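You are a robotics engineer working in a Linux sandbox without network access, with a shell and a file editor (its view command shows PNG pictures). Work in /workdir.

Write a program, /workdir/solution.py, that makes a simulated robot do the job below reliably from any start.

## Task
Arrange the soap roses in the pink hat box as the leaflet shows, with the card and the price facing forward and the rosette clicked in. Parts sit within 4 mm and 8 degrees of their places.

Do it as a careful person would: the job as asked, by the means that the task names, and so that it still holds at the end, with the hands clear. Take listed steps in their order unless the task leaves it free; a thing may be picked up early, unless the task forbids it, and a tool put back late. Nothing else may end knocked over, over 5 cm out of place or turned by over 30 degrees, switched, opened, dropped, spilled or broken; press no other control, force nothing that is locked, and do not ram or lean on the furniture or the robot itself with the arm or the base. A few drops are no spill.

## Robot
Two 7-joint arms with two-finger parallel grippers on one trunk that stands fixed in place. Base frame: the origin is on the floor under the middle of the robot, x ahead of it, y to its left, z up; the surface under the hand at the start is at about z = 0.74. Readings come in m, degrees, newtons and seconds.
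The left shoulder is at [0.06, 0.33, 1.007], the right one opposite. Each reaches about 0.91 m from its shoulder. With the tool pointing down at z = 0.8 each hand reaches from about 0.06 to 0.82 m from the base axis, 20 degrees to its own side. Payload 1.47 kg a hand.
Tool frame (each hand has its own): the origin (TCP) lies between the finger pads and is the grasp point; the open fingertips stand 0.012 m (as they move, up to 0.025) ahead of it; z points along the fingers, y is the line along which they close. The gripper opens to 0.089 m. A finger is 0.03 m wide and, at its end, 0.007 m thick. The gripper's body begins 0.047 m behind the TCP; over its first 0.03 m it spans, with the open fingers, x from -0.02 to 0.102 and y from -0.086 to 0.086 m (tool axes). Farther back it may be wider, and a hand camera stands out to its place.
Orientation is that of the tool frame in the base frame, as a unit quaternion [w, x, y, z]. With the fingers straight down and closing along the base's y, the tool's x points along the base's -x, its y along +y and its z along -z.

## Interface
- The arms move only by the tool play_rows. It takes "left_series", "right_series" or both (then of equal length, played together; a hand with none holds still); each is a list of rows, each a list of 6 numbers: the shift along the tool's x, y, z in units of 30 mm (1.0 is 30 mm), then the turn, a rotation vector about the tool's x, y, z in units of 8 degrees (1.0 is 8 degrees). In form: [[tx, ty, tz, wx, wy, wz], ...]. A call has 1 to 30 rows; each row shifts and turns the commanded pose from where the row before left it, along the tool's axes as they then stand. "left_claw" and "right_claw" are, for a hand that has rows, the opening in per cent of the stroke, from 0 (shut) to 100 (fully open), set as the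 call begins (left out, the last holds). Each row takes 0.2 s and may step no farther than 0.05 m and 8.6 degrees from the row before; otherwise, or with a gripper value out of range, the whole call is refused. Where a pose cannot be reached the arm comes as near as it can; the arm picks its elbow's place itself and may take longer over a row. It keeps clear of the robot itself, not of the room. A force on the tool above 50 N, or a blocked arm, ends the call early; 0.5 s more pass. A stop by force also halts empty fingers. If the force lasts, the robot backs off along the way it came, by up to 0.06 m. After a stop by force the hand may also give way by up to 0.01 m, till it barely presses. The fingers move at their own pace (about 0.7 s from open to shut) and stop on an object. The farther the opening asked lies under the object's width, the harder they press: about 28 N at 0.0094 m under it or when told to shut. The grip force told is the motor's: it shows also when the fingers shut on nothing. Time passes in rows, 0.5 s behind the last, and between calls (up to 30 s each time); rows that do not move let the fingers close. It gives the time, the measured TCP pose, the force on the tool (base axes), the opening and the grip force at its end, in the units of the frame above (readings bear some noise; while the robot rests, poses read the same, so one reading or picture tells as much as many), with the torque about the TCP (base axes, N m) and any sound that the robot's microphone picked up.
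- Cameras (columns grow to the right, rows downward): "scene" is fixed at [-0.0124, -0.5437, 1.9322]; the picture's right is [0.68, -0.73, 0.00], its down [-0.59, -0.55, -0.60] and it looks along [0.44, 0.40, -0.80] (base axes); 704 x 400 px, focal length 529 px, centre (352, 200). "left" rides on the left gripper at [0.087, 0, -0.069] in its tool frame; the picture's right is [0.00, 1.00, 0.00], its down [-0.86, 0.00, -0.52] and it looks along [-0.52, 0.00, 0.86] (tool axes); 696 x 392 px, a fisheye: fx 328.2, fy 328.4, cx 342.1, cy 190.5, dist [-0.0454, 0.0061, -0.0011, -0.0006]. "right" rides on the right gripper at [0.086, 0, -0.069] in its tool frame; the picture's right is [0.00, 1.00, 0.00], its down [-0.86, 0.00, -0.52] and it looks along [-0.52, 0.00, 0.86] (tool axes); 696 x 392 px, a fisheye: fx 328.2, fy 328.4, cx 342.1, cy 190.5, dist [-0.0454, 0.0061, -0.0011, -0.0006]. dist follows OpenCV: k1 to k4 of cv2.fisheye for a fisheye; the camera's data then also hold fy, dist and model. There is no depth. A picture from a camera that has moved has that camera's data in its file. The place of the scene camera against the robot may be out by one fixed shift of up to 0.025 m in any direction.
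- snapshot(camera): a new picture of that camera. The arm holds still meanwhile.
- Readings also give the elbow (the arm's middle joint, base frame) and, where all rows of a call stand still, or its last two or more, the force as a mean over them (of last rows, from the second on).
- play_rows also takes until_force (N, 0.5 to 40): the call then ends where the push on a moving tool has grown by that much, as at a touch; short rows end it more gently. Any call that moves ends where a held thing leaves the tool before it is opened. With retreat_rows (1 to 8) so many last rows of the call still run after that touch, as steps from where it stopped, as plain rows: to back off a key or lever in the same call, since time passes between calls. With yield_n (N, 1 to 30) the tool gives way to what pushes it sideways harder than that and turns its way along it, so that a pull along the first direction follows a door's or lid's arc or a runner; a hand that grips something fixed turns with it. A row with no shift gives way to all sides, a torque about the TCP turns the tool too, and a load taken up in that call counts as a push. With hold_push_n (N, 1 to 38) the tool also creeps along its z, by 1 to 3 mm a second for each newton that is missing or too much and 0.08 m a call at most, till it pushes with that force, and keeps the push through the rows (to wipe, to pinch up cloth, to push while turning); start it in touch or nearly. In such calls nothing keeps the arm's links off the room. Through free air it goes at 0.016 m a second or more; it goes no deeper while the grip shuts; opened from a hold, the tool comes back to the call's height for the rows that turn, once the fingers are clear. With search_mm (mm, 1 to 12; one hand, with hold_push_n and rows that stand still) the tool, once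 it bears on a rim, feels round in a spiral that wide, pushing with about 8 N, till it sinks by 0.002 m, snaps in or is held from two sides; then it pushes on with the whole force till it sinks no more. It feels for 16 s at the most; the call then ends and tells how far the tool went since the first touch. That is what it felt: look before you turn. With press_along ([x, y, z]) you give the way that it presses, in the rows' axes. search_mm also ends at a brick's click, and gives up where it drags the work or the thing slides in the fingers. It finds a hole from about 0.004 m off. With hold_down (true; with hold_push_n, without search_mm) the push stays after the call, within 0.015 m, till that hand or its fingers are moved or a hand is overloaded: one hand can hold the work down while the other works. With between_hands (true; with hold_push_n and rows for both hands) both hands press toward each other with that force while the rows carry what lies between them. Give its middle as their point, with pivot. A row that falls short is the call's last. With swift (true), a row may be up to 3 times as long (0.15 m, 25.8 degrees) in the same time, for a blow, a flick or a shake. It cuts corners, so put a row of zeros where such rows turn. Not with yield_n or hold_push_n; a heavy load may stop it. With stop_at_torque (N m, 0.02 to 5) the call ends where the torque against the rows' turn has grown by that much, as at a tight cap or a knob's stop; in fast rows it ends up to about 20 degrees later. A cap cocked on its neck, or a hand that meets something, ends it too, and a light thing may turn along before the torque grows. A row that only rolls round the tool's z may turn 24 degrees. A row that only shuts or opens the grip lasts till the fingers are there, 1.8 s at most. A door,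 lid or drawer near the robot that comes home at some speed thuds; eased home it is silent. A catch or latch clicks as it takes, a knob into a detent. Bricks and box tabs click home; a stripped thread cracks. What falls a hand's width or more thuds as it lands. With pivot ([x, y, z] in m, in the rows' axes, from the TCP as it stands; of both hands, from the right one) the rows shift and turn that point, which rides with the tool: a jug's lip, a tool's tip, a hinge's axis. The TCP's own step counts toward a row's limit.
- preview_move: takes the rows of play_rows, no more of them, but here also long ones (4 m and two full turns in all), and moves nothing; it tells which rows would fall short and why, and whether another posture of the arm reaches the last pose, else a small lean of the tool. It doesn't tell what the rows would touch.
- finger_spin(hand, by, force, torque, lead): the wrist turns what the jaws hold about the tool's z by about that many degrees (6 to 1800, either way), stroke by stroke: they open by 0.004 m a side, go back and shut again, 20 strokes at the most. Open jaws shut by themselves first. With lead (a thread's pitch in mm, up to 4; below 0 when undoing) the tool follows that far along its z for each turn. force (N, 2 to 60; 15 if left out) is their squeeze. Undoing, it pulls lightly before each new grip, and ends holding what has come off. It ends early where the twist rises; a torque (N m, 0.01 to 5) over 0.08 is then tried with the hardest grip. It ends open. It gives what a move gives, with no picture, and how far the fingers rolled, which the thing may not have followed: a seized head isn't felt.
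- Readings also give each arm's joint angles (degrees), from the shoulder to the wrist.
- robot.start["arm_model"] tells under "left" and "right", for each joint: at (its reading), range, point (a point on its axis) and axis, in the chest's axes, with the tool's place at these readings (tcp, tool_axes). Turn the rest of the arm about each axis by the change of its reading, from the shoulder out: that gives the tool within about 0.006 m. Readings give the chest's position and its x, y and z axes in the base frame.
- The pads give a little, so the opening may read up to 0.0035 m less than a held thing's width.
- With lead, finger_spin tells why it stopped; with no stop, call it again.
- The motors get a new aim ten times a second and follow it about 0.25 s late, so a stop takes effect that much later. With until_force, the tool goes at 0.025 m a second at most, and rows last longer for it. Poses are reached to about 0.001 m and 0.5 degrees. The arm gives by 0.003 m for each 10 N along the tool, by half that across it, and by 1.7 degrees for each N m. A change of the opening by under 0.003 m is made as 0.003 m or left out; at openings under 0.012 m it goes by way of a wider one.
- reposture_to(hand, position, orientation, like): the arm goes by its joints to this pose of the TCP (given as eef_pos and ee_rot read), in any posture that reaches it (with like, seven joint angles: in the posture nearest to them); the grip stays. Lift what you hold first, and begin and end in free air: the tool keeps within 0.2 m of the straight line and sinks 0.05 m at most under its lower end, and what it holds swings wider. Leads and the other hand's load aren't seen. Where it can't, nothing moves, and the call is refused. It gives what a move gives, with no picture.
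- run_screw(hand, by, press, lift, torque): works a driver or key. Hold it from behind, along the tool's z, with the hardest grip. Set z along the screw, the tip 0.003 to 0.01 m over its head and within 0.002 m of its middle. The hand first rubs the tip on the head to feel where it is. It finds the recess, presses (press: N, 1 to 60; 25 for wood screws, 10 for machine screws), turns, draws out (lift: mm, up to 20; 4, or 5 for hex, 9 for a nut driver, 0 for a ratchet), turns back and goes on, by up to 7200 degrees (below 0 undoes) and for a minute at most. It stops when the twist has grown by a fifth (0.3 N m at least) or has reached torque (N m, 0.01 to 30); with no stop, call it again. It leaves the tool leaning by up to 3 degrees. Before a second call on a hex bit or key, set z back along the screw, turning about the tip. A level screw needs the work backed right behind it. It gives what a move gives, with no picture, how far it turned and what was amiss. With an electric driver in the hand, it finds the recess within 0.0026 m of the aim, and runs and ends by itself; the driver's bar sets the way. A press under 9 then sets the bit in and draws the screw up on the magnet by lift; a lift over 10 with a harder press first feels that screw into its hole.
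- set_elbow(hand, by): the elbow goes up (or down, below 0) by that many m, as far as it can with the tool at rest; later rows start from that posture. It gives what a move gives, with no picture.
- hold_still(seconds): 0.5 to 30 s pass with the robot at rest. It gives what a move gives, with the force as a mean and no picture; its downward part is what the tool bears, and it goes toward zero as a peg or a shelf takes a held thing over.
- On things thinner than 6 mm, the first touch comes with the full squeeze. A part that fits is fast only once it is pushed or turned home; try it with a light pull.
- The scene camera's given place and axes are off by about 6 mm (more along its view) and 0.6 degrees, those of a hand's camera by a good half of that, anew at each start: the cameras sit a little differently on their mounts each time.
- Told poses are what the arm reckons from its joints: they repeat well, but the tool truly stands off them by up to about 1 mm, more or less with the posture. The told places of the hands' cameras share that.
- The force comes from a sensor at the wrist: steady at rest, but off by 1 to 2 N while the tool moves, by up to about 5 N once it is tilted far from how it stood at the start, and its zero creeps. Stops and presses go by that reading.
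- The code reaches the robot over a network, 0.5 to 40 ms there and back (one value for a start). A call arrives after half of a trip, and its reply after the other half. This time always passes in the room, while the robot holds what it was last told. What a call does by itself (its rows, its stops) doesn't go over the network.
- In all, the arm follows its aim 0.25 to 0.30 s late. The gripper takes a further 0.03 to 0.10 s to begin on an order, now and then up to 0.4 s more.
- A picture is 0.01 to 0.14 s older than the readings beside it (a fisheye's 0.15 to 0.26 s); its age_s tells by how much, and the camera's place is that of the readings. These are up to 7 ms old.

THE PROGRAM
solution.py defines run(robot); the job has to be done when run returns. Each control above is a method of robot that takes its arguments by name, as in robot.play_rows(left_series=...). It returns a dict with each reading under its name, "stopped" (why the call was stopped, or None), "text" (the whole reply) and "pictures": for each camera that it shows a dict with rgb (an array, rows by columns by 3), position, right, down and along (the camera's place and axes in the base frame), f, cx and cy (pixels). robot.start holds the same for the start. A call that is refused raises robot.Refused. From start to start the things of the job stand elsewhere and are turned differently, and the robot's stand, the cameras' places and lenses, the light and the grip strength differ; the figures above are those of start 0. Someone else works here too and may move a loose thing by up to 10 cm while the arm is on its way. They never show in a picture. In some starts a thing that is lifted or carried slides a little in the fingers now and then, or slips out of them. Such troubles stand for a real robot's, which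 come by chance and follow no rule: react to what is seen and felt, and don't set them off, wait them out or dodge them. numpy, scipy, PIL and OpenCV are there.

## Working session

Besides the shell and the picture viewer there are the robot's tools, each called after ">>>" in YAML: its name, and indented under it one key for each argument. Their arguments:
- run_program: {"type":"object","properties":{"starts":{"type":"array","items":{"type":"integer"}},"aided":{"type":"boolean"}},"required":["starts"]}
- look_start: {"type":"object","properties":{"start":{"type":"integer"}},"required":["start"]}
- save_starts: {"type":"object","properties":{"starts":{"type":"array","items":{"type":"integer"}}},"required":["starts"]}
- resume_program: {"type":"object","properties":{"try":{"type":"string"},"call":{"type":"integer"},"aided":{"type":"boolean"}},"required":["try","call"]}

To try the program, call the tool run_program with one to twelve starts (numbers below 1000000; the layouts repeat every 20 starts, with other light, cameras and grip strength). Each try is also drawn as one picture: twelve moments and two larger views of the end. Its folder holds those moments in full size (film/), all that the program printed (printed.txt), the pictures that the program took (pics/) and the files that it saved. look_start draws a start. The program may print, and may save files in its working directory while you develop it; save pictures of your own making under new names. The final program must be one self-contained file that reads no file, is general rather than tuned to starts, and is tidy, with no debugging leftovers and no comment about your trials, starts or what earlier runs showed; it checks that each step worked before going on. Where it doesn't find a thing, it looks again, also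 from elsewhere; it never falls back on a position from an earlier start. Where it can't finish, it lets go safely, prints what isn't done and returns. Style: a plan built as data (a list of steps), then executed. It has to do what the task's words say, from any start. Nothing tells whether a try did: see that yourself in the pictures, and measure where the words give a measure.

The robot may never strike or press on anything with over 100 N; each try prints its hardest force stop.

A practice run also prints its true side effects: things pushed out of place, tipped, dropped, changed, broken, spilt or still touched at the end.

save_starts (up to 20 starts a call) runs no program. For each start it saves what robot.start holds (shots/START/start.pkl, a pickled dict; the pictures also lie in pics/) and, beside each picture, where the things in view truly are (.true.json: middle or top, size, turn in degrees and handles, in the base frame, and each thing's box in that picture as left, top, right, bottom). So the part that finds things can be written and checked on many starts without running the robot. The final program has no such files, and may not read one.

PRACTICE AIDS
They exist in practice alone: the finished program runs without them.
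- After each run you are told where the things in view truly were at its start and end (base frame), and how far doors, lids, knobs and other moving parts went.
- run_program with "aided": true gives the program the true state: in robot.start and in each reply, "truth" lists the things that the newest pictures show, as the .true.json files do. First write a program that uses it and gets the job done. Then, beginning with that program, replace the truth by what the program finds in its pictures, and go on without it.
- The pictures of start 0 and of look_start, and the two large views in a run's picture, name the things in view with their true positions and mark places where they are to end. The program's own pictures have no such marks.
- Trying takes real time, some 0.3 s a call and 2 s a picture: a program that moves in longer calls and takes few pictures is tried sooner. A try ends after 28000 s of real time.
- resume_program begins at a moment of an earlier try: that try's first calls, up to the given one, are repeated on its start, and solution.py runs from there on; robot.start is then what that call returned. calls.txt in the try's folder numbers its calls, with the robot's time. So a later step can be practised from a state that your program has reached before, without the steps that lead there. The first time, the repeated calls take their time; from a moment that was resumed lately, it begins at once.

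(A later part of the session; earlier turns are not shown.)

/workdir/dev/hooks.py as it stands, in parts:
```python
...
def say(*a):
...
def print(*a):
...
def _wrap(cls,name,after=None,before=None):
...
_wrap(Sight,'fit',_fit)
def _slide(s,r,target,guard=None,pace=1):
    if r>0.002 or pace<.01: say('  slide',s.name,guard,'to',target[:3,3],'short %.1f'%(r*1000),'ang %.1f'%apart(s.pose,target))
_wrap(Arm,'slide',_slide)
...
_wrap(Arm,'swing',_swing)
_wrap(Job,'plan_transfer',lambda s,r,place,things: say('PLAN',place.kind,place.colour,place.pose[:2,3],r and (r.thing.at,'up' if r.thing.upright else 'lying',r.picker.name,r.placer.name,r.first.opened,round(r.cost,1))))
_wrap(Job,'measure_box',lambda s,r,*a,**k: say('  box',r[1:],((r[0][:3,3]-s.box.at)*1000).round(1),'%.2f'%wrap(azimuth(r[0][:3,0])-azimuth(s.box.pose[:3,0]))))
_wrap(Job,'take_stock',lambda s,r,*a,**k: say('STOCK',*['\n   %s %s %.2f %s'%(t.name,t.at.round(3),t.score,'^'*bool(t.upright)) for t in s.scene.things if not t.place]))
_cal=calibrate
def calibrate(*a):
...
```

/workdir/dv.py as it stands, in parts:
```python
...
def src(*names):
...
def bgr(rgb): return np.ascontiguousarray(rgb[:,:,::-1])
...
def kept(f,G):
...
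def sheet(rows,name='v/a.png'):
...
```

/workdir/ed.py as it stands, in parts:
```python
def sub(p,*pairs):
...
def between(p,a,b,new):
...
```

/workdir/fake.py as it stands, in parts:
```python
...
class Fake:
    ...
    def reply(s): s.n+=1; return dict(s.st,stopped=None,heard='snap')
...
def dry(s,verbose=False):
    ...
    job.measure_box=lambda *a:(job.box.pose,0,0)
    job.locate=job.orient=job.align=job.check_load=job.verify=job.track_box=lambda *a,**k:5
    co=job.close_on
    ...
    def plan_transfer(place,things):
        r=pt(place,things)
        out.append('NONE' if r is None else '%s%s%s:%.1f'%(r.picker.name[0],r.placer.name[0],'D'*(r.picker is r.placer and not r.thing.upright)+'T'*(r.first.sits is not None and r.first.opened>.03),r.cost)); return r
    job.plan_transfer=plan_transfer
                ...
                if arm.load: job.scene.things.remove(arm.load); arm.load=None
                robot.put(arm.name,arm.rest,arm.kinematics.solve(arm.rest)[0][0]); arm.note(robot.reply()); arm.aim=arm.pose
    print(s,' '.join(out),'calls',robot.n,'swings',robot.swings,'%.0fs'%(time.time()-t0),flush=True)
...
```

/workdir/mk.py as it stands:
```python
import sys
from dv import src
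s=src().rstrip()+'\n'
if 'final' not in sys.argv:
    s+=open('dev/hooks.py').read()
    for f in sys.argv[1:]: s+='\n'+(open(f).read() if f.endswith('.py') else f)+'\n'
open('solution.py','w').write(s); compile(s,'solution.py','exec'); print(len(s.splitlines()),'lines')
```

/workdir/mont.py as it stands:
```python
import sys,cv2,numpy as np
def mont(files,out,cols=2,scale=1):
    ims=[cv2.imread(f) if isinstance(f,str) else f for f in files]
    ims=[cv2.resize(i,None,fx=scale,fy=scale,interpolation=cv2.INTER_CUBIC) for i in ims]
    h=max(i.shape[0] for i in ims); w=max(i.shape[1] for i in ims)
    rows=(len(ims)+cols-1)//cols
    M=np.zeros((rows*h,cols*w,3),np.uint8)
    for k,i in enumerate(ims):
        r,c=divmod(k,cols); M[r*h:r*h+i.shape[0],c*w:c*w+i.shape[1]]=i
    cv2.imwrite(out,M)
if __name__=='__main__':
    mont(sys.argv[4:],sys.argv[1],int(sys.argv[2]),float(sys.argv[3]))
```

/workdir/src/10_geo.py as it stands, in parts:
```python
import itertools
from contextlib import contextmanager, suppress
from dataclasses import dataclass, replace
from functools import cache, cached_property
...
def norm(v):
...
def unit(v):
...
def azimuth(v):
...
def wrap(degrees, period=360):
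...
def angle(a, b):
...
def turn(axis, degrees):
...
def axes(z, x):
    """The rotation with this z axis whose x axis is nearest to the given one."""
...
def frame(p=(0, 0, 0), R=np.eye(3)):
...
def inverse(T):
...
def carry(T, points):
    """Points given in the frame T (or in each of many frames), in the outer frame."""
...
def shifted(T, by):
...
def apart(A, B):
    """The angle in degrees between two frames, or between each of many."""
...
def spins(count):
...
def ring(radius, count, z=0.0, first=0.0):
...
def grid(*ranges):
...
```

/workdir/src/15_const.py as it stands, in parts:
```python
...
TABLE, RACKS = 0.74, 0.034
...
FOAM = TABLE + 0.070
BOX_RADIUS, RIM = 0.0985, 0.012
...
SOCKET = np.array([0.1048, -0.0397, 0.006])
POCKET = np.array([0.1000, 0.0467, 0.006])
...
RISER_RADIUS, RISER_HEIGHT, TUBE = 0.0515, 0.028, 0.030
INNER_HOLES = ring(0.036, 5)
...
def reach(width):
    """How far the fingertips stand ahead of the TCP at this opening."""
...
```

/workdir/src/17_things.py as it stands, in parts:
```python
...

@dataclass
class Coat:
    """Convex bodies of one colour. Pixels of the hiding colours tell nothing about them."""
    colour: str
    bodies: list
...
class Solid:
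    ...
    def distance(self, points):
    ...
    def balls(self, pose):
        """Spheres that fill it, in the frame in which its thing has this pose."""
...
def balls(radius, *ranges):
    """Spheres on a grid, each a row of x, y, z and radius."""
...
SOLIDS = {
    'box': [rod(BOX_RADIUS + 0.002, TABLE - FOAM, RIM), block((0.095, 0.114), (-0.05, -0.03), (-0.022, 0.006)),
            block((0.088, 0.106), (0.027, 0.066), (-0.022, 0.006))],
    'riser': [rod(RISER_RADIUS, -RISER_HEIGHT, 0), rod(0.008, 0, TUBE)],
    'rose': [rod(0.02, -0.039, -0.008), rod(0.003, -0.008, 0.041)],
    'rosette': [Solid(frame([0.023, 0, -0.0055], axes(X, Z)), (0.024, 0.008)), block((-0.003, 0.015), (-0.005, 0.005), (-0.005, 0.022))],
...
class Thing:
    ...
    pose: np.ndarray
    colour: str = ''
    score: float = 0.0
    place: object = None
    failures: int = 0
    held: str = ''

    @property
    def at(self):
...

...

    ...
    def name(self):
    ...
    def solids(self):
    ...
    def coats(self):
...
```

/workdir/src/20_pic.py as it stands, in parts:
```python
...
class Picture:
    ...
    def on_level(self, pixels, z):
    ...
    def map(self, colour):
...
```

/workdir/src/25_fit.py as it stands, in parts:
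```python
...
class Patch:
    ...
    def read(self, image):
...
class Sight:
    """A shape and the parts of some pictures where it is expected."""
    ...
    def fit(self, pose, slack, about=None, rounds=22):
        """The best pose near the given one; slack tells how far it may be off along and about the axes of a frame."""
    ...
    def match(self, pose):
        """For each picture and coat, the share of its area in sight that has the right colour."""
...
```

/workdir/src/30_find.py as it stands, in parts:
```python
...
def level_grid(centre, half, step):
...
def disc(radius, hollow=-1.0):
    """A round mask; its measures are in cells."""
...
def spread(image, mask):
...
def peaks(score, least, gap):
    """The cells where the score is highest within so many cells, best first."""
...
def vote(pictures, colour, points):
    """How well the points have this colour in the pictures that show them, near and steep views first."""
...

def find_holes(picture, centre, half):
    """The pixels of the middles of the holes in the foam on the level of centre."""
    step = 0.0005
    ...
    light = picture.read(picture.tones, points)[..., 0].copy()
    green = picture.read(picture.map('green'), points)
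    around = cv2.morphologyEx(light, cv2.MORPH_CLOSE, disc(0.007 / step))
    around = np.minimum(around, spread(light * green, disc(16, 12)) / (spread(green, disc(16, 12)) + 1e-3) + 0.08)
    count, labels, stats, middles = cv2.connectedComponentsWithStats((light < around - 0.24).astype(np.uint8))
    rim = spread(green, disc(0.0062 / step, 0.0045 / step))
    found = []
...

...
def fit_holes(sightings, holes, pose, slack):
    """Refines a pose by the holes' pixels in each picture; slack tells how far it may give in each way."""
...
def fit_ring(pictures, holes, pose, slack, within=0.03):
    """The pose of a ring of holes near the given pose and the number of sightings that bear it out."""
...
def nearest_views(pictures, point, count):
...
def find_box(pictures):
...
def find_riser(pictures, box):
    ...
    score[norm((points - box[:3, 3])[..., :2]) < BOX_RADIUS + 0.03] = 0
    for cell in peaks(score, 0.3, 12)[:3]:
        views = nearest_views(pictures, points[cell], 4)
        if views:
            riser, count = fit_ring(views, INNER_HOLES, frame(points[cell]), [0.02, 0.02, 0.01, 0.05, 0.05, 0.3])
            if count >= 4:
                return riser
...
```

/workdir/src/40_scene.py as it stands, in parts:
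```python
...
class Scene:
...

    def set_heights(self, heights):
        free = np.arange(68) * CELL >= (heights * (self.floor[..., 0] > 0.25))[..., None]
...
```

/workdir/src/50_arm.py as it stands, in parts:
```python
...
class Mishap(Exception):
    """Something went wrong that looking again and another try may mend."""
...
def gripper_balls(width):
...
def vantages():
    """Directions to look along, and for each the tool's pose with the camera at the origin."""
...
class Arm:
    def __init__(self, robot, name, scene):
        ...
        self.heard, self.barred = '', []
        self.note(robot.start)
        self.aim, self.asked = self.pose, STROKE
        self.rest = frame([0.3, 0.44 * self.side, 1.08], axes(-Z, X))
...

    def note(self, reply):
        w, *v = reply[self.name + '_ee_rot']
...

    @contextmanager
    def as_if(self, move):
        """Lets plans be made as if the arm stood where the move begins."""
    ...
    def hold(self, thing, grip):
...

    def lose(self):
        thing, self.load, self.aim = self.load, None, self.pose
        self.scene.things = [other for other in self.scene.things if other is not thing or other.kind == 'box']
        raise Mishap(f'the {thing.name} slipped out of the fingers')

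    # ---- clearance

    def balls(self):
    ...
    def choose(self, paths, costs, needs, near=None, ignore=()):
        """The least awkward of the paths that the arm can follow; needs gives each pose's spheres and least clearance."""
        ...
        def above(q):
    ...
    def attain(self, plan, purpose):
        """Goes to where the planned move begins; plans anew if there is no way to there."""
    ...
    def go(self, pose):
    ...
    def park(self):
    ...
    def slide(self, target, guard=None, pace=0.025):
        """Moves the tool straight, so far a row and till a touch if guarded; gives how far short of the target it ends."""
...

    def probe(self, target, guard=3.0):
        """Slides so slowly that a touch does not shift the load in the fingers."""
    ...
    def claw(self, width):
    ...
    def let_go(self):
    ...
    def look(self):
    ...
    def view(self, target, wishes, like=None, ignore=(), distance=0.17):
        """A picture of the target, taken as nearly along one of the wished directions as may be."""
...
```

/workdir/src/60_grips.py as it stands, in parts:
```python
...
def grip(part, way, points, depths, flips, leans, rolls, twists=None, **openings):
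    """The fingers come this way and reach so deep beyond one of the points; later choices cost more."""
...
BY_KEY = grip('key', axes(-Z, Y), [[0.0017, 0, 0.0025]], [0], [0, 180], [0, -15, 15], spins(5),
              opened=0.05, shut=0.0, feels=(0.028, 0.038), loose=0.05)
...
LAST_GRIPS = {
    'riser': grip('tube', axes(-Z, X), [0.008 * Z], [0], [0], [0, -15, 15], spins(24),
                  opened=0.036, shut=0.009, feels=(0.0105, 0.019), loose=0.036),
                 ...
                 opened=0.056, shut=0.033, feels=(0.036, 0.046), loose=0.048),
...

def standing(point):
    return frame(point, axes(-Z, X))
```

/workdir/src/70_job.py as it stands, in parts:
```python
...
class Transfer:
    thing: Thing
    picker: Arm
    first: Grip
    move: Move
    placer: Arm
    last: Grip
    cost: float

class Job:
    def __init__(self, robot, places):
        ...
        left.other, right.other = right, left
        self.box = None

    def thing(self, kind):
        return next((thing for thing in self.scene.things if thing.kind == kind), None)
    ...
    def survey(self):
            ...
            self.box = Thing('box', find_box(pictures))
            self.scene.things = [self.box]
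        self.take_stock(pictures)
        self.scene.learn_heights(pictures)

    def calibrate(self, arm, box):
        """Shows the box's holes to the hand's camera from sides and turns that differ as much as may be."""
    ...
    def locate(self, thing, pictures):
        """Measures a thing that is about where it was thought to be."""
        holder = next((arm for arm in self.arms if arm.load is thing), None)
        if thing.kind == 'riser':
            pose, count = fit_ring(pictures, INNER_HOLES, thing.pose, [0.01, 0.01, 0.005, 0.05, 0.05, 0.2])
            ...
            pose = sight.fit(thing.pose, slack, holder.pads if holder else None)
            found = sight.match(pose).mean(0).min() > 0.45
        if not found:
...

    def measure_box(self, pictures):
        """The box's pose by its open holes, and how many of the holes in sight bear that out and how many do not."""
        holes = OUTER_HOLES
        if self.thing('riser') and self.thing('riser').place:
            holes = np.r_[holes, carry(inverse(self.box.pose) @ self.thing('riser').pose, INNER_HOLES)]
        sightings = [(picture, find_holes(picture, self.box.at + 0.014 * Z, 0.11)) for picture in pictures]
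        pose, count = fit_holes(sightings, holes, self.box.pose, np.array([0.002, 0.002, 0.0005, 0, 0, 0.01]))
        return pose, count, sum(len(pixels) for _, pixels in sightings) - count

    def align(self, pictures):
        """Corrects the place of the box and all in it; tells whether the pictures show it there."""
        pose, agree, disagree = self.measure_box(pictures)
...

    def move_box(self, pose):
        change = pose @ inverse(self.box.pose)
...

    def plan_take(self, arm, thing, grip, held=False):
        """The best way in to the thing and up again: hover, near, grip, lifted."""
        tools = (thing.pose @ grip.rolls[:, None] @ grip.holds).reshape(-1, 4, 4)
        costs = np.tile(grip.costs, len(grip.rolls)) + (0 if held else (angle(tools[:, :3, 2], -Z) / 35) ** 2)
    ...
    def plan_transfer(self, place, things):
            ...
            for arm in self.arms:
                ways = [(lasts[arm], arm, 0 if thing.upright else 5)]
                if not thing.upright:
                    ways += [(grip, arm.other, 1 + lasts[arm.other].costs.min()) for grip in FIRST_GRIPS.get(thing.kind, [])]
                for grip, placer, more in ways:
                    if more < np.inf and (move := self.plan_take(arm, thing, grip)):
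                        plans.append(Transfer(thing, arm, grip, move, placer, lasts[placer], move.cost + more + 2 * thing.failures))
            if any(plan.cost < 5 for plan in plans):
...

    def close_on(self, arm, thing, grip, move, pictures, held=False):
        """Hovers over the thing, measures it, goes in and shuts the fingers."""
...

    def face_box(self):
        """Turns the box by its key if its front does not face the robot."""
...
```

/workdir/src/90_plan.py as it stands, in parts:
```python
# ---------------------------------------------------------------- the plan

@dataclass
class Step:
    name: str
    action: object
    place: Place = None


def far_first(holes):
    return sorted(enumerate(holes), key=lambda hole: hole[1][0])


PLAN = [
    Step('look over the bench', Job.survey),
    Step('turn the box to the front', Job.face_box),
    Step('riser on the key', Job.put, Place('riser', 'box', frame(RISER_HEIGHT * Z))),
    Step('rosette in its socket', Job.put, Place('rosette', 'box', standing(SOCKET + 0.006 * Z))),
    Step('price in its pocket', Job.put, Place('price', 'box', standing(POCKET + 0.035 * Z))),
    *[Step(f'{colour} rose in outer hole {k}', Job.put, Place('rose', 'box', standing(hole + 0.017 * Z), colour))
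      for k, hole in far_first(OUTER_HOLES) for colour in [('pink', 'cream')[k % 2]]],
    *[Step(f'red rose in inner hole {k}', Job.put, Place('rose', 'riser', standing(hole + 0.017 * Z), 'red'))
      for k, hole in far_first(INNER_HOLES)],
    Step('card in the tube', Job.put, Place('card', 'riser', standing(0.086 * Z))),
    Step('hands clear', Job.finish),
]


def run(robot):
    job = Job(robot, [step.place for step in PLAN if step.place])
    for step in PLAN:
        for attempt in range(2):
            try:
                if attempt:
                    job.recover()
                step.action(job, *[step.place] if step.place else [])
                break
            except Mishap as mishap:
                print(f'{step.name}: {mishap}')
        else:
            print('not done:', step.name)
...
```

View /workdir/v/a.png

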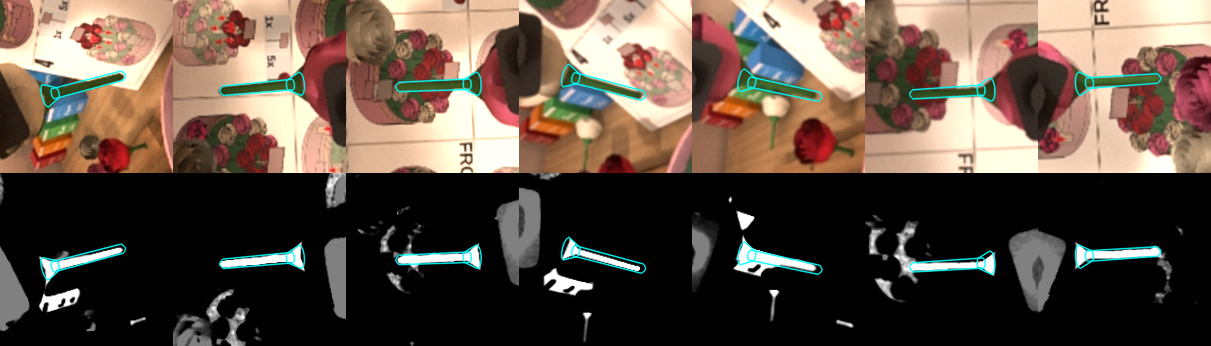

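```bash
cd /workdir && python - <<'E'
from ed import *
sub('src/30_find.py','''def find_holes(picture, centre, half):
    """The pixels of the middles of the holes in the foam on the level of centre."""''','''def find_holes(picture, centre, half, colour='green'):
    """The pixels of the middles of the holes in a surface of this colour on the level of centre."""''',
"""    green = picture.read(picture.map('green'), points)
""","""    surface = picture.read(picture.map(colour), points)
""","spread(light * green, disc(16, 12)) / (spread(green, disc(16, 12))","spread(light * surface, disc(16, 12)) / (spread(surface, disc(16, 12))",
"spread(green, disc(0.0062","spread(surface, disc(0.0062",
'''    for cell in peaks(score, 0.3, 12)[:3]:
        views = nearest_views(pictures, points[cell], 4)
        if views:
            riser, count = fit_ring(views, INNER_HOLES, frame(points[cell]), [0.02, 0.02, 0.01, 0.05, 0.05, 0.3])
''','''    spots = [(points[cell], 0.03) for cell in peaks(score, 0.3, 12)[:3]] + [(carry(box, (RISER_HEIGHT + 0.006) * Z), 0.07)]
    for spot, within in spots:
        views = nearest_views(pictures, spot, 4)
        if views:
            riser, count = fit_ring(views, INNER_HOLES, frame(spot), [0.02, 0.02, 0.01, 0.05, 0.05, 0.3], within)
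''')
sub('src/50_arm.py','''        self.note(robot.start)
''','''        self.read(robot.start)
''')
between('src/50_arm.py','    def note(self, reply):','    @contextmanager','''    def read(self, reply):
        w, *v = reply[self.name + '_ee_rot']
        self.pose = frame(reply[self.name + '_eef_pos'], Rotation.from_quat([*v, w]).as_matrix())
        self.q = np.radians(reply[self.name + '_joint angles'])
        self.width = reply[self.name + '_grip_width']
        self.heard += str(reply.get('heard') or '')
        if self.load:
            self.load.pose = self.pose @ self.held_at

    def note(self, reply):
        """Takes in the reply to a call; gives why the call was stopped, if it was."""
        stopped = reply.get('stopped') or ''
        for arm in (self.other, self):
            arm.read(reply)
        for arm in (self, self.other):
            if arm.load and ('left the tool' in stopped or arm.width < arm.grip.feels[0]):
                self.aim = self.pose
                raise Mishap(f'the {arm.lose().name} slipped out of the fingers')
        return stopped

''')
between('src/50_arm.py','    def lose(self):','    # ---- clearance','''    def lose(self):
        thing, self.load = self.load, None
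        thing.held = ''
        self.scene.forget(thing)
        return thing

''')
sub('src/50_arm.py','def probe(self, target, guard=3.0)','def probe(self, target, guard=5.0)')
sub('src/40_scene.py','''    def set_heights(self''','''    def forget(self, thing):
        self.things = [other for other in self.things if other is not thing or other.kind == 'box']

    def set_heights(self''')
sub('src/60_grips.py','''def standing(point):
    return frame(point, axes(-Z, X))''','''def standing(point):
    return frame(point, axes(-Z, X))


def leaning(hole):
    """A rose in this hole. It leans outward a little, which leaves room for its neighbours."""
    up = unit(Z + 0.06 * unit(hole))
    return frame(hole - 0.024 * Z + 0.041 * up, axes(-up, X))''')

J='src/70_job.py'
sub(J,'''        self.box = None

''','''        self.box, self.snapped = None, False

    @property
    def holder(self):
        return next((arm for arm in self.arms if arm.load), None)

    @property
    def seated_riser(self):
        return next((thing for thing in self.scene.things if thing.kind == 'riser' and thing.place), None)

''','''            self.scene.things = [self.box]
        self.take_stock(pictures)
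''','''            self.scene.things = [self.box]
        else:
            self.track_box(nearest_views(pictures, self.box.at, 4))
        self.take_stock(pictures)
''',"""        holder = next((arm for arm in self.arms if arm.load is thing), None)
""","""        holder = self.holder if thing.held else None
""","found = sight.match(pose).mean(0).min() > 0.45","found = sight.match(pose).mean(0).min() > (0.3 if thing.held == 'head' else 0.45)")
between(J,'    def measure_box(','    def align(','''    def measure_box(self, pictures):
        """The box's pose by its open holes, and how many of the holes in sight bear that out and how many do not."""
        holes, riser = OUTER_HOLES, self.seated_riser
        sightings = [(picture, find_holes(picture, self.box.at + 0.014 * Z, 0.11)) for picture in pictures]
        if riser:
            holes = np.r_[holes, carry(inverse(self.box.pose) @ riser.pose, np.r_[INNER_HOLES, [TUBE * Z]])]
            sightings += [(picture, find_holes(picture, riser.at + TUBE * Z, 0.02, 'paper')) for picture in pictures]
        pose, count = fit_holes(sightings, holes, self.box.pose, np.array([0.002, 0.002, 0.0005, 0, 0, 0.01]))
        return pose, count, sum(len(pixels) for _, pixels in sightings) - count

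''')
sub(J,'''    def move_box(self, pose):''','''    def track_box(self, pictures):
        """Finds the box after it may have been shifted: roughly by its foam and its roses, then by its holes."""
        roses = [thing for thing in self.scene.things if thing.place and thing.kind == 'rose']
        foam = carry(self.box.pose, np.r_[ring(0.088, 20), ring(0.045, 10, RISER_HEIGHT * bool(self.seated_riser))])
        for rose in roses:
            foam = foam[norm((foam - rose.at)[:, :2]) > 0.035]
        marks = [('foam', foam), *[(rose.colour, rose.at + ring(0.014, 6, 0.03)) for rose in roses]]
        shifts = level_grid(0, 0.13, 0.004).reshape(-1, 1, 3)
        score = sum(vote(pictures, colour, shifts + points).sum(1) for colour, points in marks)
        pose = shifted(self.box.pose, shifts[score.argmax(), 0])
        self.move_box(fit_ring(pictures, OUTER_HOLES, pose, [0.01, 0.01, 0.0005, 0, 0, 0.1], 0.02)[0])
        return self.align(pictures)

    def find_box_again(self, arm):
        arm.other.park()
        for _ in range(2):
            if self.track_box([arm.view(self.box.at, [-Z + 0.25 * side * Y], distance=0.27) for side in (1, -1)]):
                return
        raise Mishap('the box is not in sight')

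    def move_box(self, pose):''')
between(J,'    def close_on(','    def face_box(','''    def close_on(self, arm, thing, grip):
        """Goes in to the measured thing and shuts the fingers."""
        move = arm.attain(lambda: self.plan_take(arm, thing, grip), f'grip the {thing.name}')
        arm.claw(grip.opened)
        if arm.slide(move.poses[2], guard=4) > 0.003 and arm.slide(move.poses[2], guard=4) > 0.003:
            arm.slide(move.poses[0])
            arm.barred.append(move.poses[0])
            raise Mishap(f'the fingers met something at the {thing.name}')
        arm.claw(grip.shut)
        if not grip.feels[0] < arm.width < grip.feels[1]:
            arm.claw(grip.opened)
            arm.slide(move.poses[0])
            raise Mishap(f'the fingers missed the {thing.name}')
        if grip.sits is not None:
            thing.pose = arm.pose @ inverse(grip.sits[move.option % len(grip.sits)])
        arm.hold(thing, grip)
        return move

    def pick_up(self, arm, thing, grip, move):
        """Measures the thing from the side and from above, grips it and lifts it."""
        arm.other.park()
        pictures = self.side_views(arm, thing, move, 1 if thing.kind == 'rose' else 2)
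        if thing.kind == 'rosette' and not thing.upright:
            self.orient(thing, pictures)
        arm.attain(lambda: self.plan_take(arm, thing, grip), f'grip the {thing.name}')
        arm.claw(grip.opened)
        self.locate(thing, pictures + [arm.look()])
        arm.slide(self.close_on(arm, thing, grip).poses[3])

    def fetch(self, place):
        """Gets a thing for the place into a hand that can put it in."""
        if not self.holder:
            things = [thing for thing in self.scene.things if place.takes(thing) and not thing.place]
            if not things:
                raise Mishap('it is not in sight')
            plan = self.plan_transfer(place, sorted(things, key=lambda thing: (not thing.upright, norm(thing.at - self.box.at))))
            if plan is None:
                raise Mishap('no hand can bring it there')
            self.pick_up(plan.arm, plan.thing, plan.grip, plan.move)
        if self.holder.load.held != LAST_GRIPS[place.kind].part:
            self.hand_over(self.holder, self.last_grip(self.holder.other, place))
        return self.holder

    def plan_offer(self, giver, grip):
        """Where the giver holds its thing out aslant, so that the other hand can take it from above."""
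        held = inverse(giver.held_at)
        options = grid([0.39, 0.45], [0.08, 0.2, -0.02], [0.94, 1.0], [50, 70], [0, -30, 30], [0, -30, 30])
        poses = np.array([frame([x, y * giver.side, z], axes(turn(Z, swing) @ turn(X, slope * giver.side) @ -Z, -Z)
                                @ turn(Z, roll - azimuth(held[:3, 2]))) for x, y, z, slope, swing, roll in options])
        costs = np.abs(options - options[0]) @ [4, 4, 6, 0.01, 0.015, 0.015]
        costs += 2 * (norm((poses[:, :3, 3] - self.box.at)[:, :2]) < BOX_RADIUS + 0.05)
        paths = np.stack([poses @ held, poses @ held @ frame(-0.06 * Z)], 1)
        for _ in range(10):
            offer = giver.choose(paths, costs, [(giver.balls(), 0.03), (giver.balls(), 0.015)])
            if offer is None:
                break
            with giver.as_if(offer):
                move = self.plan_take(giver.other, giver.load, grip)
            if move:
                return offer
            costs += 3 * np.exp(-(apart(poses, poses[offer.option]) / 25) ** 2)
        return None

    def hand_over(self, giver, grip):
        thing, taker = giver.load, giver.other
        taker.park()
        offer = giver.attain(lambda: self.plan_offer(giver, grip), f'hold out the {thing.name}')
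        wishes = [0.7 * side * giver.pose[:3, 1] - Z for side in (1, -1)]
        pictures = [taker.view(thing.solids[0].pose[:3, 3], wishes, self.plan_take(taker, thing, grip), [thing])]
        if thing.kind == 'rosette':
            taker.attain(lambda: self.plan_take(taker, thing, grip), f'take the {thing.name}')
            taker.claw(grip.opened)
            pictures.append(taker.look())
        self.locate(thing, pictures)
        self.close_on(taker, thing, grip)
        giver.let_go()
        giver.slide(offer.poses[1])
        giver.park()

    # ---- putting in

    def inspect(self, arm, swing):
        """Pictures of the held thing that the other hand's camera takes from the side."""
        target = carry(arm.load.pose, 0.02 * Z)
        sides = [side * unit(arm.pose[:3, 1] * [1, 1, 0]) for side in (1, -1)]
        swings = (-35, 35) if arm.load.kind == 'rosette' else (swing,)
        pictures = [arm.other.view(target, [turn(Z, swing) @ side - 0.45 * Z for side in sides]) for swing in swings]
        arm.other.park()
        return pictures

    def tie(self, picture, point):
        """Shifts a picture so that the box's holes show the point where it is thought to be."""
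        pose, agree, disagree = self.measure_box([picture])
        if agree > max(disagree, 1):
            picture.told = shifted(picture.told, point - carry(pose @ inverse(self.box.pose), point))
        return picture

    def feel_in(self, arm, place, option):
        """Feels for the opening round about the place and lowers the held thing into it."""
        seating = SEATINGS[place.kind]
        tool = self.seat_of(place) @ spins(seating.turns)[option] @ inverse(arm.held_at)
        for offset in np.r_[[0 * Z], ring(0.0024, 6)[[0, 3, 1, 4, 2, 5]]]:
            arm.slide(shifted(tool, offset + (seating.meets + 0.005) * Z), guard=4)
            arm.probe(shifted(tool, offset + seating.drop * Z))
            if arm.pose[2, 3] - tool[2, 3] < seating.inside:
                return True
        arm.slide(shifted(tool, seating.hover * Z))
        return False

    def seat(self, arm, place):
        """Lowers the held thing into its place and lets go."""
        thing, searched = arm.load, False
        for swing in (0, 35, -35, 0):
            move = arm.attain(lambda: self.plan_put(arm, place, inverse(arm.held_at)), f'put the {thing.name} in')
            pictures = [] if thing.kind == 'riser' else self.inspect(arm, swing)
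            searched = not self.align([arm.look()]) and not searched
            if searched:
                self.find_box_again(arm.other)
                arm.other.park()
                continue
            if pictures:
                self.locate(thing, [self.tie(picture, self.seat_of(place)[:3, 3]) for picture in pictures])
            if self.feel_in(arm, place, move.option):
                arm.let_go()
                thing.pose, thing.place = self.seat_of(place), place
                arm.slide(shifted(arm.aim, 0.06 * Z))
                return thing
        raise Mishap(f'the {thing.name} does not go in')

    def shows(self, thing, pictures):
        """Whether the pictures show the thing in its place."""
        if not self.align(pictures) and len(pictures) > 1:
            self.track_box(pictures)
        if thing.kind == 'riser':
            thing.pose, count = fit_ring(pictures, INNER_HOLES, thing.pose, [0.01, 0.01, 0.005, 0.05, 0.05, 0.2])
            return count >= 6 and norm(thing.at - self.seat_of(thing.place)[:3, 3]) < 0.005 and angle(thing.pose[:3, 2], Z) < 3
        sight = Sight(thing.coats[-1:], pictures, thing.pose)
        return sight.match(sight.fit(thing.pose, [0.001, 0.001, 0.001, 0, 0, 0])).max() > 0.55

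    def verify(self, arm, thing):
        """Checks that the thing stays in its place; a doubt is settled by closer looks."""
        if thing.kind == 'rose' and self.shows(thing, [arm.look()]):
            return
        ahead = -self.box.pose[:3, 0] * (0.1 if thing.kind in ('riser', 'rose') else 0.7)
        aside = self.box.pose[:3, 1]
        for swing in (0.4, 0.2):
            if self.shows(thing, [arm.view(thing.at, [ahead + side * swing * aside - Z], ignore=[thing], distance=0.2) for side in (1, -1)]):
                return
        self.scene.forget(thing)
        raise Mishap(f'the {thing.name} is not in its place')

    def put(self, place):
        arm = self.fetch(place)
        arm.heard = ''
        thing = self.seat(arm, place)
        self.snapped |= thing.kind == 'rosette' and 'snap' in arm.heard
        self.verify(arm, thing)

    def click_in(self):
        """Presses the rosette's post down with the shut fingertips till it snaps."""
        rosette = self.thing('rosette')
        if self.snapped:
            return
        if not rosette or not rosette.place:
            raise Mishap('the rosette is not in its socket')

        def plan():
            tips = rosette.pose @ frame([-0.002, 0, -0.005]) @ spins(2) @ frame(-reach(0) * Z)
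            return arm.choose(np.stack([shifted(tips, 0.05 * Z), tips], 1), np.zeros(2), [(gripper_balls(0), -1)] * 2)

        arm = min(self.arms, key=lambda arm: norm(arm.pose[:3, 3] - rosette.at))
        arm.other.park()
        arm.claw(0.0)
        arm.attain(plan, 'press the rosette')
        if not self.align([arm.look()]):
            self.find_box_again(arm)
        move, arm.heard = arm.attain(plan, 'press the rosette'), ''
        arm.slide(shifted(move.poses[1], 0.012 * Z), guard=4)
        for force in (8, 15, 22, 29):
            arm.probe(shifted(move.poses[1], -0.001 * force * Z), guard=force)
            if 'snap' in arm.heard or arm.pose[2, 3] < move.poses[1][2, 3] - 0.0035:
                break
        arm.slide(move.poses[0])
        self.snapped = 'snap' in arm.heard
        self.verify(arm, rosette)
        if not self.snapped:
            raise Mishap('the rosette does not click in')

''')
between(J,'    def face_box(',None,'''    # ---- the box's turn, and mending

    def face_box(self):
        """Turns the box by its key if its front does not face the robot."""
        def swing():
            return wrap(180 - azimuth(self.box.pose[:3, 0]))

        if abs(swing()) > 40:
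            self.turn_box(swing())
        if abs(swing()) > 40:
            raise Mishap('the box still faces away')

    def turn_box(self, swing):
        """Lifts the box a little by its key and turns it on the spot."""
        def plan():
            tools = (box.pose @ BY_KEY.rolls[:, None] @ BY_KEY.holds).reshape(-1, 4, 4)
            ways = [np.array([frame(box.at + 0.01 * Z, turn(Z, share * by)) @ frame(-box.at) for share in np.linspace(0, 1, 7)])
                    for by in (swing, swing - 360 * np.sign(swing))]
            paths = np.concatenate([np.concatenate([shifted(tools, 0.06 * Z)[:, None], tools[:, None], way @ tools[:, None]], 1) for way in ways])
            costs = np.concatenate([np.tile(BY_KEY.costs, len(BY_KEY.rolls)) + extra for extra in (0, 1)])
            return arm.choose(paths, costs, [(gripper_balls(BY_KEY.opened), 0.005)] * paths.shape[1], ignore=[box])

        box, arm = self.box, self.nearest_arm(self.box.at)
        self.find_box_again(arm)
        arm.attain(plan, 'turn the box')
        arm.claw(BY_KEY.opened)
        if not self.align([arm.look()]):
            raise Mishap('the box is not where it was expected')
        move = arm.attain(plan, 'turn the box')
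        try:
            if arm.slide(move.poses[1], guard=4) > 0.003:
                raise Mishap('the fingers met something at the key')
            arm.claw(BY_KEY.shut)
            if not BY_KEY.feels[0] < arm.width < BY_KEY.feels[1]:
                raise Mishap('the fingers missed the key')
            arm.hold(box, BY_KEY)
            for pose in move.poses[2:]:
                arm.slide(pose)
            arm.slide(shifted(arm.aim, -0.011 * Z), guard=5)
        finally:
            arm.load = None
            arm.claw(BY_KEY.loose)
            arm.slide(shifted(arm.aim, 0.06 * Z))
            box.pose = frame(np.r_[box.at[:2], FOAM], turn(Z, azimuth(box.pose[:3, 0])))
        pose = find_box([arm.view(box.at, [-Z + 0.4 * side * Y], distance=0.22) for side in (1, -1)])
        if pose is None:
            raise Mishap('the box is not in sight')
        box.pose = pose

    def plan_set_down(self, arm):
        """A way to lay the held thing low on a free part of the bench: hover, just above it."""
        thing, spheres = arm.load, arm.balls()
        spots = grid(np.arange(0.3, 0.6, 0.03), np.arange(-0.48, 0.5, 0.04), [TABLE + 0.07])
        costs = 100 * (0.07 - self.scene.distance(spots, [thing])) + 2 * norm(spots - [0.36, 0.2 * arm.side, TABLE])
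        spots, costs = spots[np.argsort(costs)[:8]] * [1, 1, 0], np.sort(costs)[:8]
        tools = np.concatenate([frame(R=axes(way, Y + 0.1 * X)) @ spins(12) for way in vantages()[0][::12]])
        lows = carry(tools, spheres[:, :3])[..., 2] - spheres[:, 3] - RACKS * (spheres[:, 2] < -0.03)
        tools = shifted(tools, (TABLE + 0.004 - lows.min(1))[:, None] * Z)
        middles = (tools @ arm.held_at @ SOLIDS[thing.kind][0].pose)[:, :3, 3]
        rests = (middles[:, 2] - TABLE) / 0.008 + (angle((tools @ arm.held_at)[:, :3, :3] @ RESTS[thing.kind], -Z) / 30) ** 2 * (thing.kind != 'rose')
        tools = np.concatenate([shifted(tools, spot - middles * [1, 1, 0]) for spot in spots])
        paths = np.stack([shifted(tools, 0.07 * Z), tools], 1)
        return arm.choose(paths, (costs[:, None] + rests).ravel(), [(spheres, 0.012), (spheres, 0.0)])

    def set_down(self, arm):
        arm.other.park()
        move = arm.attain(lambda: self.plan_set_down(arm), f'set the {arm.load.name} down')
        arm.slide(shifted(move.poses[1], -0.002 * Z), guard=4)
        arm.let_go()
        arm.slide(arm.aim @ frame(-0.05 * Z))

    def recover(self, place):
        """Gets to know again where everything is. A held thing is kept for one more try at its place."""
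        arm = self.holder
        if arm and place and place.takes(arm.load) and not arm.load.retried:
            arm.load.retried = True
            self.find_box_again(arm.other)
            return
        if arm:
            self.set_down(arm)
        self.survey()

    def finish(self):
        if self.holder:
            self.set_down(self.holder)
        for arm in self.arms:
            arm.park()
''')
sub(J,'''    picker: Arm
    first: Grip
    move: Move
    placer: Arm
    last: Grip
''','''    arm: Arm
    grip: Grip
    move: Move
''','''    def plan_take(self, arm, thing, grip, held=False):
        """The best way in to the thing and up again: hover, near, grip, lifted."""
''','''    def plan_take(self, arm, thing, grip):
        """The best way in to the thing and up again: hover, near, grip, lifted."""
        held = bool(thing.held)
''','''ways = [(lasts[arm], arm, 0 if thing.upright else 5)]''','''ways = [(lasts[arm], 0 if thing.upright else 5)]''',
'''[(grip, arm.other, 1 + lasts''','''[(grip, 1 + lasts''','for grip, placer, more in ways','for grip, more in ways',
'Transfer(thing, arm, grip, move, placer, lasts[placer], move.cost + more + 2 * thing.failures)','Transfer(thing, arm, grip, move, move.cost + more)',
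'''

@dataclass
class Transfer''','''# The axis that points down when a thing is laid on the bench.
RESTS = {'riser': -Z, 'rose': X, 'rosette': X, 'price': X, 'card': X}


@dataclass
class Transfer''')
sub('src/17_things.py',"    failures: int = 0\n","    retried: bool = False\n")
sub('src/60_grips.py',"""    colour: str = ''

""","""    colour: str = ''

    def takes(self, thing):
        return (thing.kind, thing.colour) == (self.kind, self.colour)

""")
open('src/90_plan.py','w').write('''# ---------------------------------------------------------------- the plan

TRIES, MOST_MISHAPS = 4, 30


@dataclass(eq=False)
class Step:
    """Stages are taken in their order; within a stage a step that fails is put off behind the others."""
    stage: int
    name: str
    action: object
    place: Place = None


def far_first(holes):
    return sorted(enumerate(holes), key=lambda hole: hole[1][0])


PLAN = [
    Step(0, 'look over the bench', Job.survey),
    Step(1, 'turn the box to the front', Job.face_box),
    Step(2, 'riser on the key', Job.put, Place('riser', 'box', frame(RISER_HEIGHT * Z))),
    Step(3, 'rosette in its socket', Job.put, Place('rosette', 'box', standing(SOCKET + 0.006 * Z))),
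    Step(4, 'rosette clicked in', Job.click_in),
    Step(5, 'price in its pocket', Job.put, Place('price', 'box', standing(POCKET + 0.035 * Z))),
    *[Step(6, f'{colour} rose in outer hole {k}', Job.put, Place('rose', 'box', leaning(hole), colour))
      for k, hole in far_first(OUTER_HOLES) for colour in [('pink', 'cream')[k % 2]]],
    *[Step(7, f'red rose in inner hole {k}', Job.put, Place('rose', 'riser', leaning(hole), 'red'))
      for k, hole in far_first(INNER_HOLES)],
    Step(8, 'card in the tube', Job.put, Place('card', 'riser', standing(0.086 * Z))),
    Step(9, 'hands clear', Job.finish),
]


def run(robot):
    job = Job(robot, [step.place for step in PLAN if step.place])
    finished, failures, shaken = set(), Counter(), False

    def is_done(step):
        return job.filling(step.place) if step.place else step in finished

    def is_due(step):
        if step.action == Job.survey or step.action == Job.finish:
            return failures[step] < TRIES
        has_base = job.box and (not step.place or step.place.base == 'box' or job.seated_riser)
        return has_base and failures[step] < TRIES and failures.total() < MOST_MISHAPS

    def urgency(step):
        in_hand = job.holder and step.place and step.place.takes(job.holder.load)
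        return step.stage, not in_hand, failures[step]

    while due := [step for step in PLAN if not is_done(step) and is_due(step)]:
        step = min(due, key=urgency)
        try:
            if shaken and step.action not in (Job.survey, Job.finish):
                job.recover(step.place)
            step.action(job, *[step.place] if step.place else [])
            finished.add(step)
            shaken = False
        except (Mishap, robot.Refused) as mishap:
            print(f'{step.name}: {mishap}')
            failures[step] += 1
            shaken = True
    for step in PLAN:
        if not is_done(step):
            print('not done:', step.name)
''')
sub('src/10_geo.py','import itertools\n','import itertools\nfrom collections import Counter\n')
sub('dev/hooks.py',"r.picker.name,r.placer.name,r.first.opened","r.arm.name,r.grip.part,r.grip.opened",
"guard=None,pace=1):\n    if r>0.002 or pace<.01","guard=None,pace=1):\n    if r>0.002 or pace<.01",
"_cal=calibrate","""_wrap(Job,'track_box',lambda s,r,*a,**k: say('  TRACK',r,s.box.at,'%.1f'%azimuth(s.box.pose[:3,0])))
_wrap(Job,'shows',lambda s,r,t,p: (not r or t.kind!='rose') and say('  shows',t.name,len(p),r,t.at))
_wrap(Job,'set_down',None,lambda s,arm: say('SETDOWN',arm.name,arm.load.name))
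_cal=calibrate""")
sub('fake.py',"'%s%s%s:%.1f'%(r.picker.name[0],r.placer.name[0],'D'*(r.picker is r.placer and not r.thing.upright)+'T'*(r.first.sits is not None and r.first.opened>.03),r.cost)","'%s%s%s:%.1f'%(r.arm.name[0],r.grip.part[0].upper(),'D'*(r.grip.sits is None and not r.thing.upright)+'T'*(r.grip.sits is not None and r.grip.opened>.03),r.cost)",
"job.check_load=job.verify","job.verify","arm.note(robot.reply())","arm.read(robot.reply())","job.track_box=lambda","job.track_box=lambda")
E
python --version; time python fake.py 21
```

```text
Python 3.13.15
21 rT:0.4 lP:2.4 rF:0.7 lH:0.8 lH:0.7 lH:1.7 rS:1.4 rS:1.6 rS:2.0 lS:1.4 lS:2.9 lS:1.3 rS:1.3 lH:0.2 lH:0.5 lH:0.4 lS:1.3 lS:2.1 rF:0.9 calls 597 swings 198 39s
real	0m43.479s
user	0m43.334s
sys	0m0.328s
```

```bash
cd /workdir && ls runs/020_start41/pics | tail -50 | tr '\n' ' '; cat runs/020_start41/pics/$(ls runs/020_start41/pics | grep json | tail -1); echo; sed -n '262,266p' runs/020_start41/calls.txt | cut -c1-200
```

```text
273_right.json 273_right.png 286_left.json 286_left.png 292_left.json 292_left.png 300_left.json 300_left.png 303_right.json 303_right.png 314_right.json 314_right.png 318_right.json 318_right.png 327_left.json 327_left.png 331_left.json 331_left.png 343_left.json 343_left.png 346_left.json 346_left.png 349_left.json 349_left.png 352_left.json 352_left.png 355_left.json 355_left.png 358_left.json 358_left.png 364_right.json 364_right.png 367_right.json 367_right.png 370_right.json 370_right.png 373_right.json 373_right.png 376_right.json 376_right.png 379_right.json 379_right.png 383_right.json 383_right.png 387_right.json 387_right.png 395_left.json 395_left.png 399_left.json 399_left.png {"position": [0.4305, 0.0706, 1.0042], "right": [0.7066, -0.4558, 0.5412], "down": [-0.6059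, 0.0055, 0.7956], "along": [-0.3656, -0.8901, -0.2722], "f": 328.2, "cx": 342.1, "cy": 190.5, "fy": 328.4, "dist": [-0.0454, 0.0061, -0.0011, -0.0006], "model": "fisheye", "age_s": 0.183}
262 389.5 s hold_still
263 389.5 s snapshot
264 393.1 s reposture_to
265 394.2 s hold_still
266 394.2 s snapshot
```

```bash
cd /workdir && cat >> dv.py <<'E'
def shot(f,G,cam,opening=0.04):
    import json
    d=json.load(open(f[:-4]+'.json')); d['rgb']=bgr(cv2.imread(f)); return G['Picture'](d,cam,opening)
E
cat > t3.py <<'E'
from dv import *
exec(src())
cams={'left':kept('runs/020_start41/fit_0255_10.pkl',globals())[0][0].camera,'right':kept('runs/020_start41/fit_0267_11.pkl',globals())[0][0].camera}
fs=sorted(glob.glob('runs/020_start41/pics/*.png')); row=[]
for f in fs:
    h=f.split('_')[-1][:-4]; n=int(os.path.basename(f)[:3])
    if h not in cams or n<140: continue
    p=shot(f,globals(),cams[h]); c=np.array([.609,.021,.868])
    if p.read(p.seen,c+ring(.02,6)).mean()<.8 or norm(p.eye-c)>.33: continue
    px=find_holes(p,c,.02,'paper'); print(n,h,norm(p.eye-c).round(2),angle(p.eye-c,Z).round(),p.on_level(px,.868).round(4))
    g=level_grid(c,.02,.0004); row.append(np.vstack([bgr(p.read(p.rgb,g)),cv2.cvtColor((p.read(p.map('paper'),g)*255).astype(np.uint8),8)]))
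sheet([row[:13],row[13:26]])
E
python t3.py
```

```text
152 right 0.31 50.0 [[0.6114 0.0201 0.868 ]]
169 left 0.28 69.0 []
213 right 0.21 51.0 [[0.6073 0.0219 0.868 ]]
217 left 0.28 67.0 []
246 right 0.17 50.0 [[0.6071 0.0221 0.868 ]]
256 left 0.33 84.0 []
260 left 0.26 71.0 []
269 left 0.21 35.0 [[0.6072 0.0212 0.868 ]]
273 right 0.14 34.0 [[0.609  0.0221 0.868 ]]
300 left 0.18 27.0 [[0.6073 0.0205 0.868 ]]
355 left 0.27 37.0 []
376 right 0.29 45.0 []Traceback (most recent call last):
  File "/workdir/t3.py", line 12, in <module>
    sheet([row[:13],row[13:26]])
    ~~~~~^^^^^^^^^^^^^^^^^^^^^^^
  File "/workdir/dv.py", line 49, in sheet
    rows=[np.hstack([cv2.copyMakeBorder(i,0,max(j.shape[0] for j in r)-i.shape[0],0,0,0) for i in r]) for r in rows]
          ~~~~~~~~~^^^^^^^^^^^^^^^^^^^^^^^^^^^^^^^^^^^^^^^^^^^^^^^^^^^^^^^^^^^^^^^^^^^^^^^^^^^^^^^^^^
    return _nx.concatenate(arrs, 1, dtype=dtype, casting=casting)
           ~~~~~~~~~~~~~~~^^^^^^^^^^^^^^^^^^^^^^^^^^^^^^^^^^^^^^^
ValueError: need at least one array to concatenate
```

View /workdir/v/a.png

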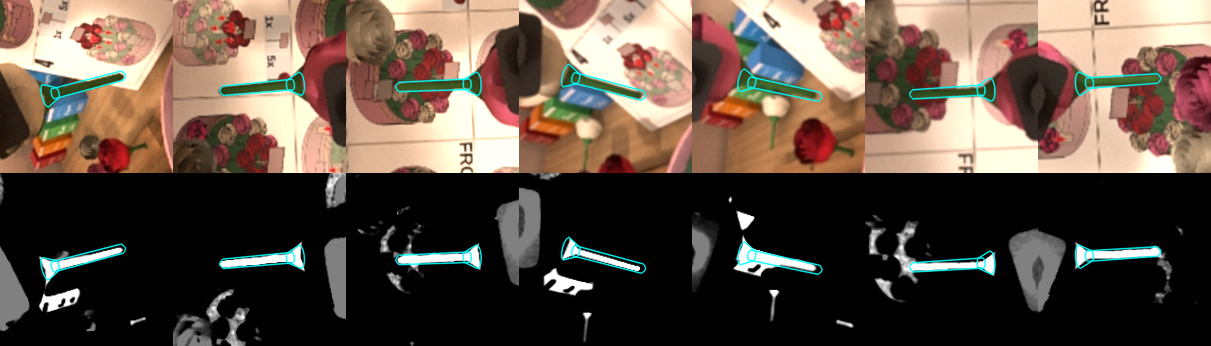

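```bash
cd /workdir && sed -i 's/sheet(\[row\[:13\],row\[13:26\]\])/sheet([row])/' t3.py && python t3.py >/dev/null; python mk.py "DEV['keep']=1"
```

```text
1896 lines
```

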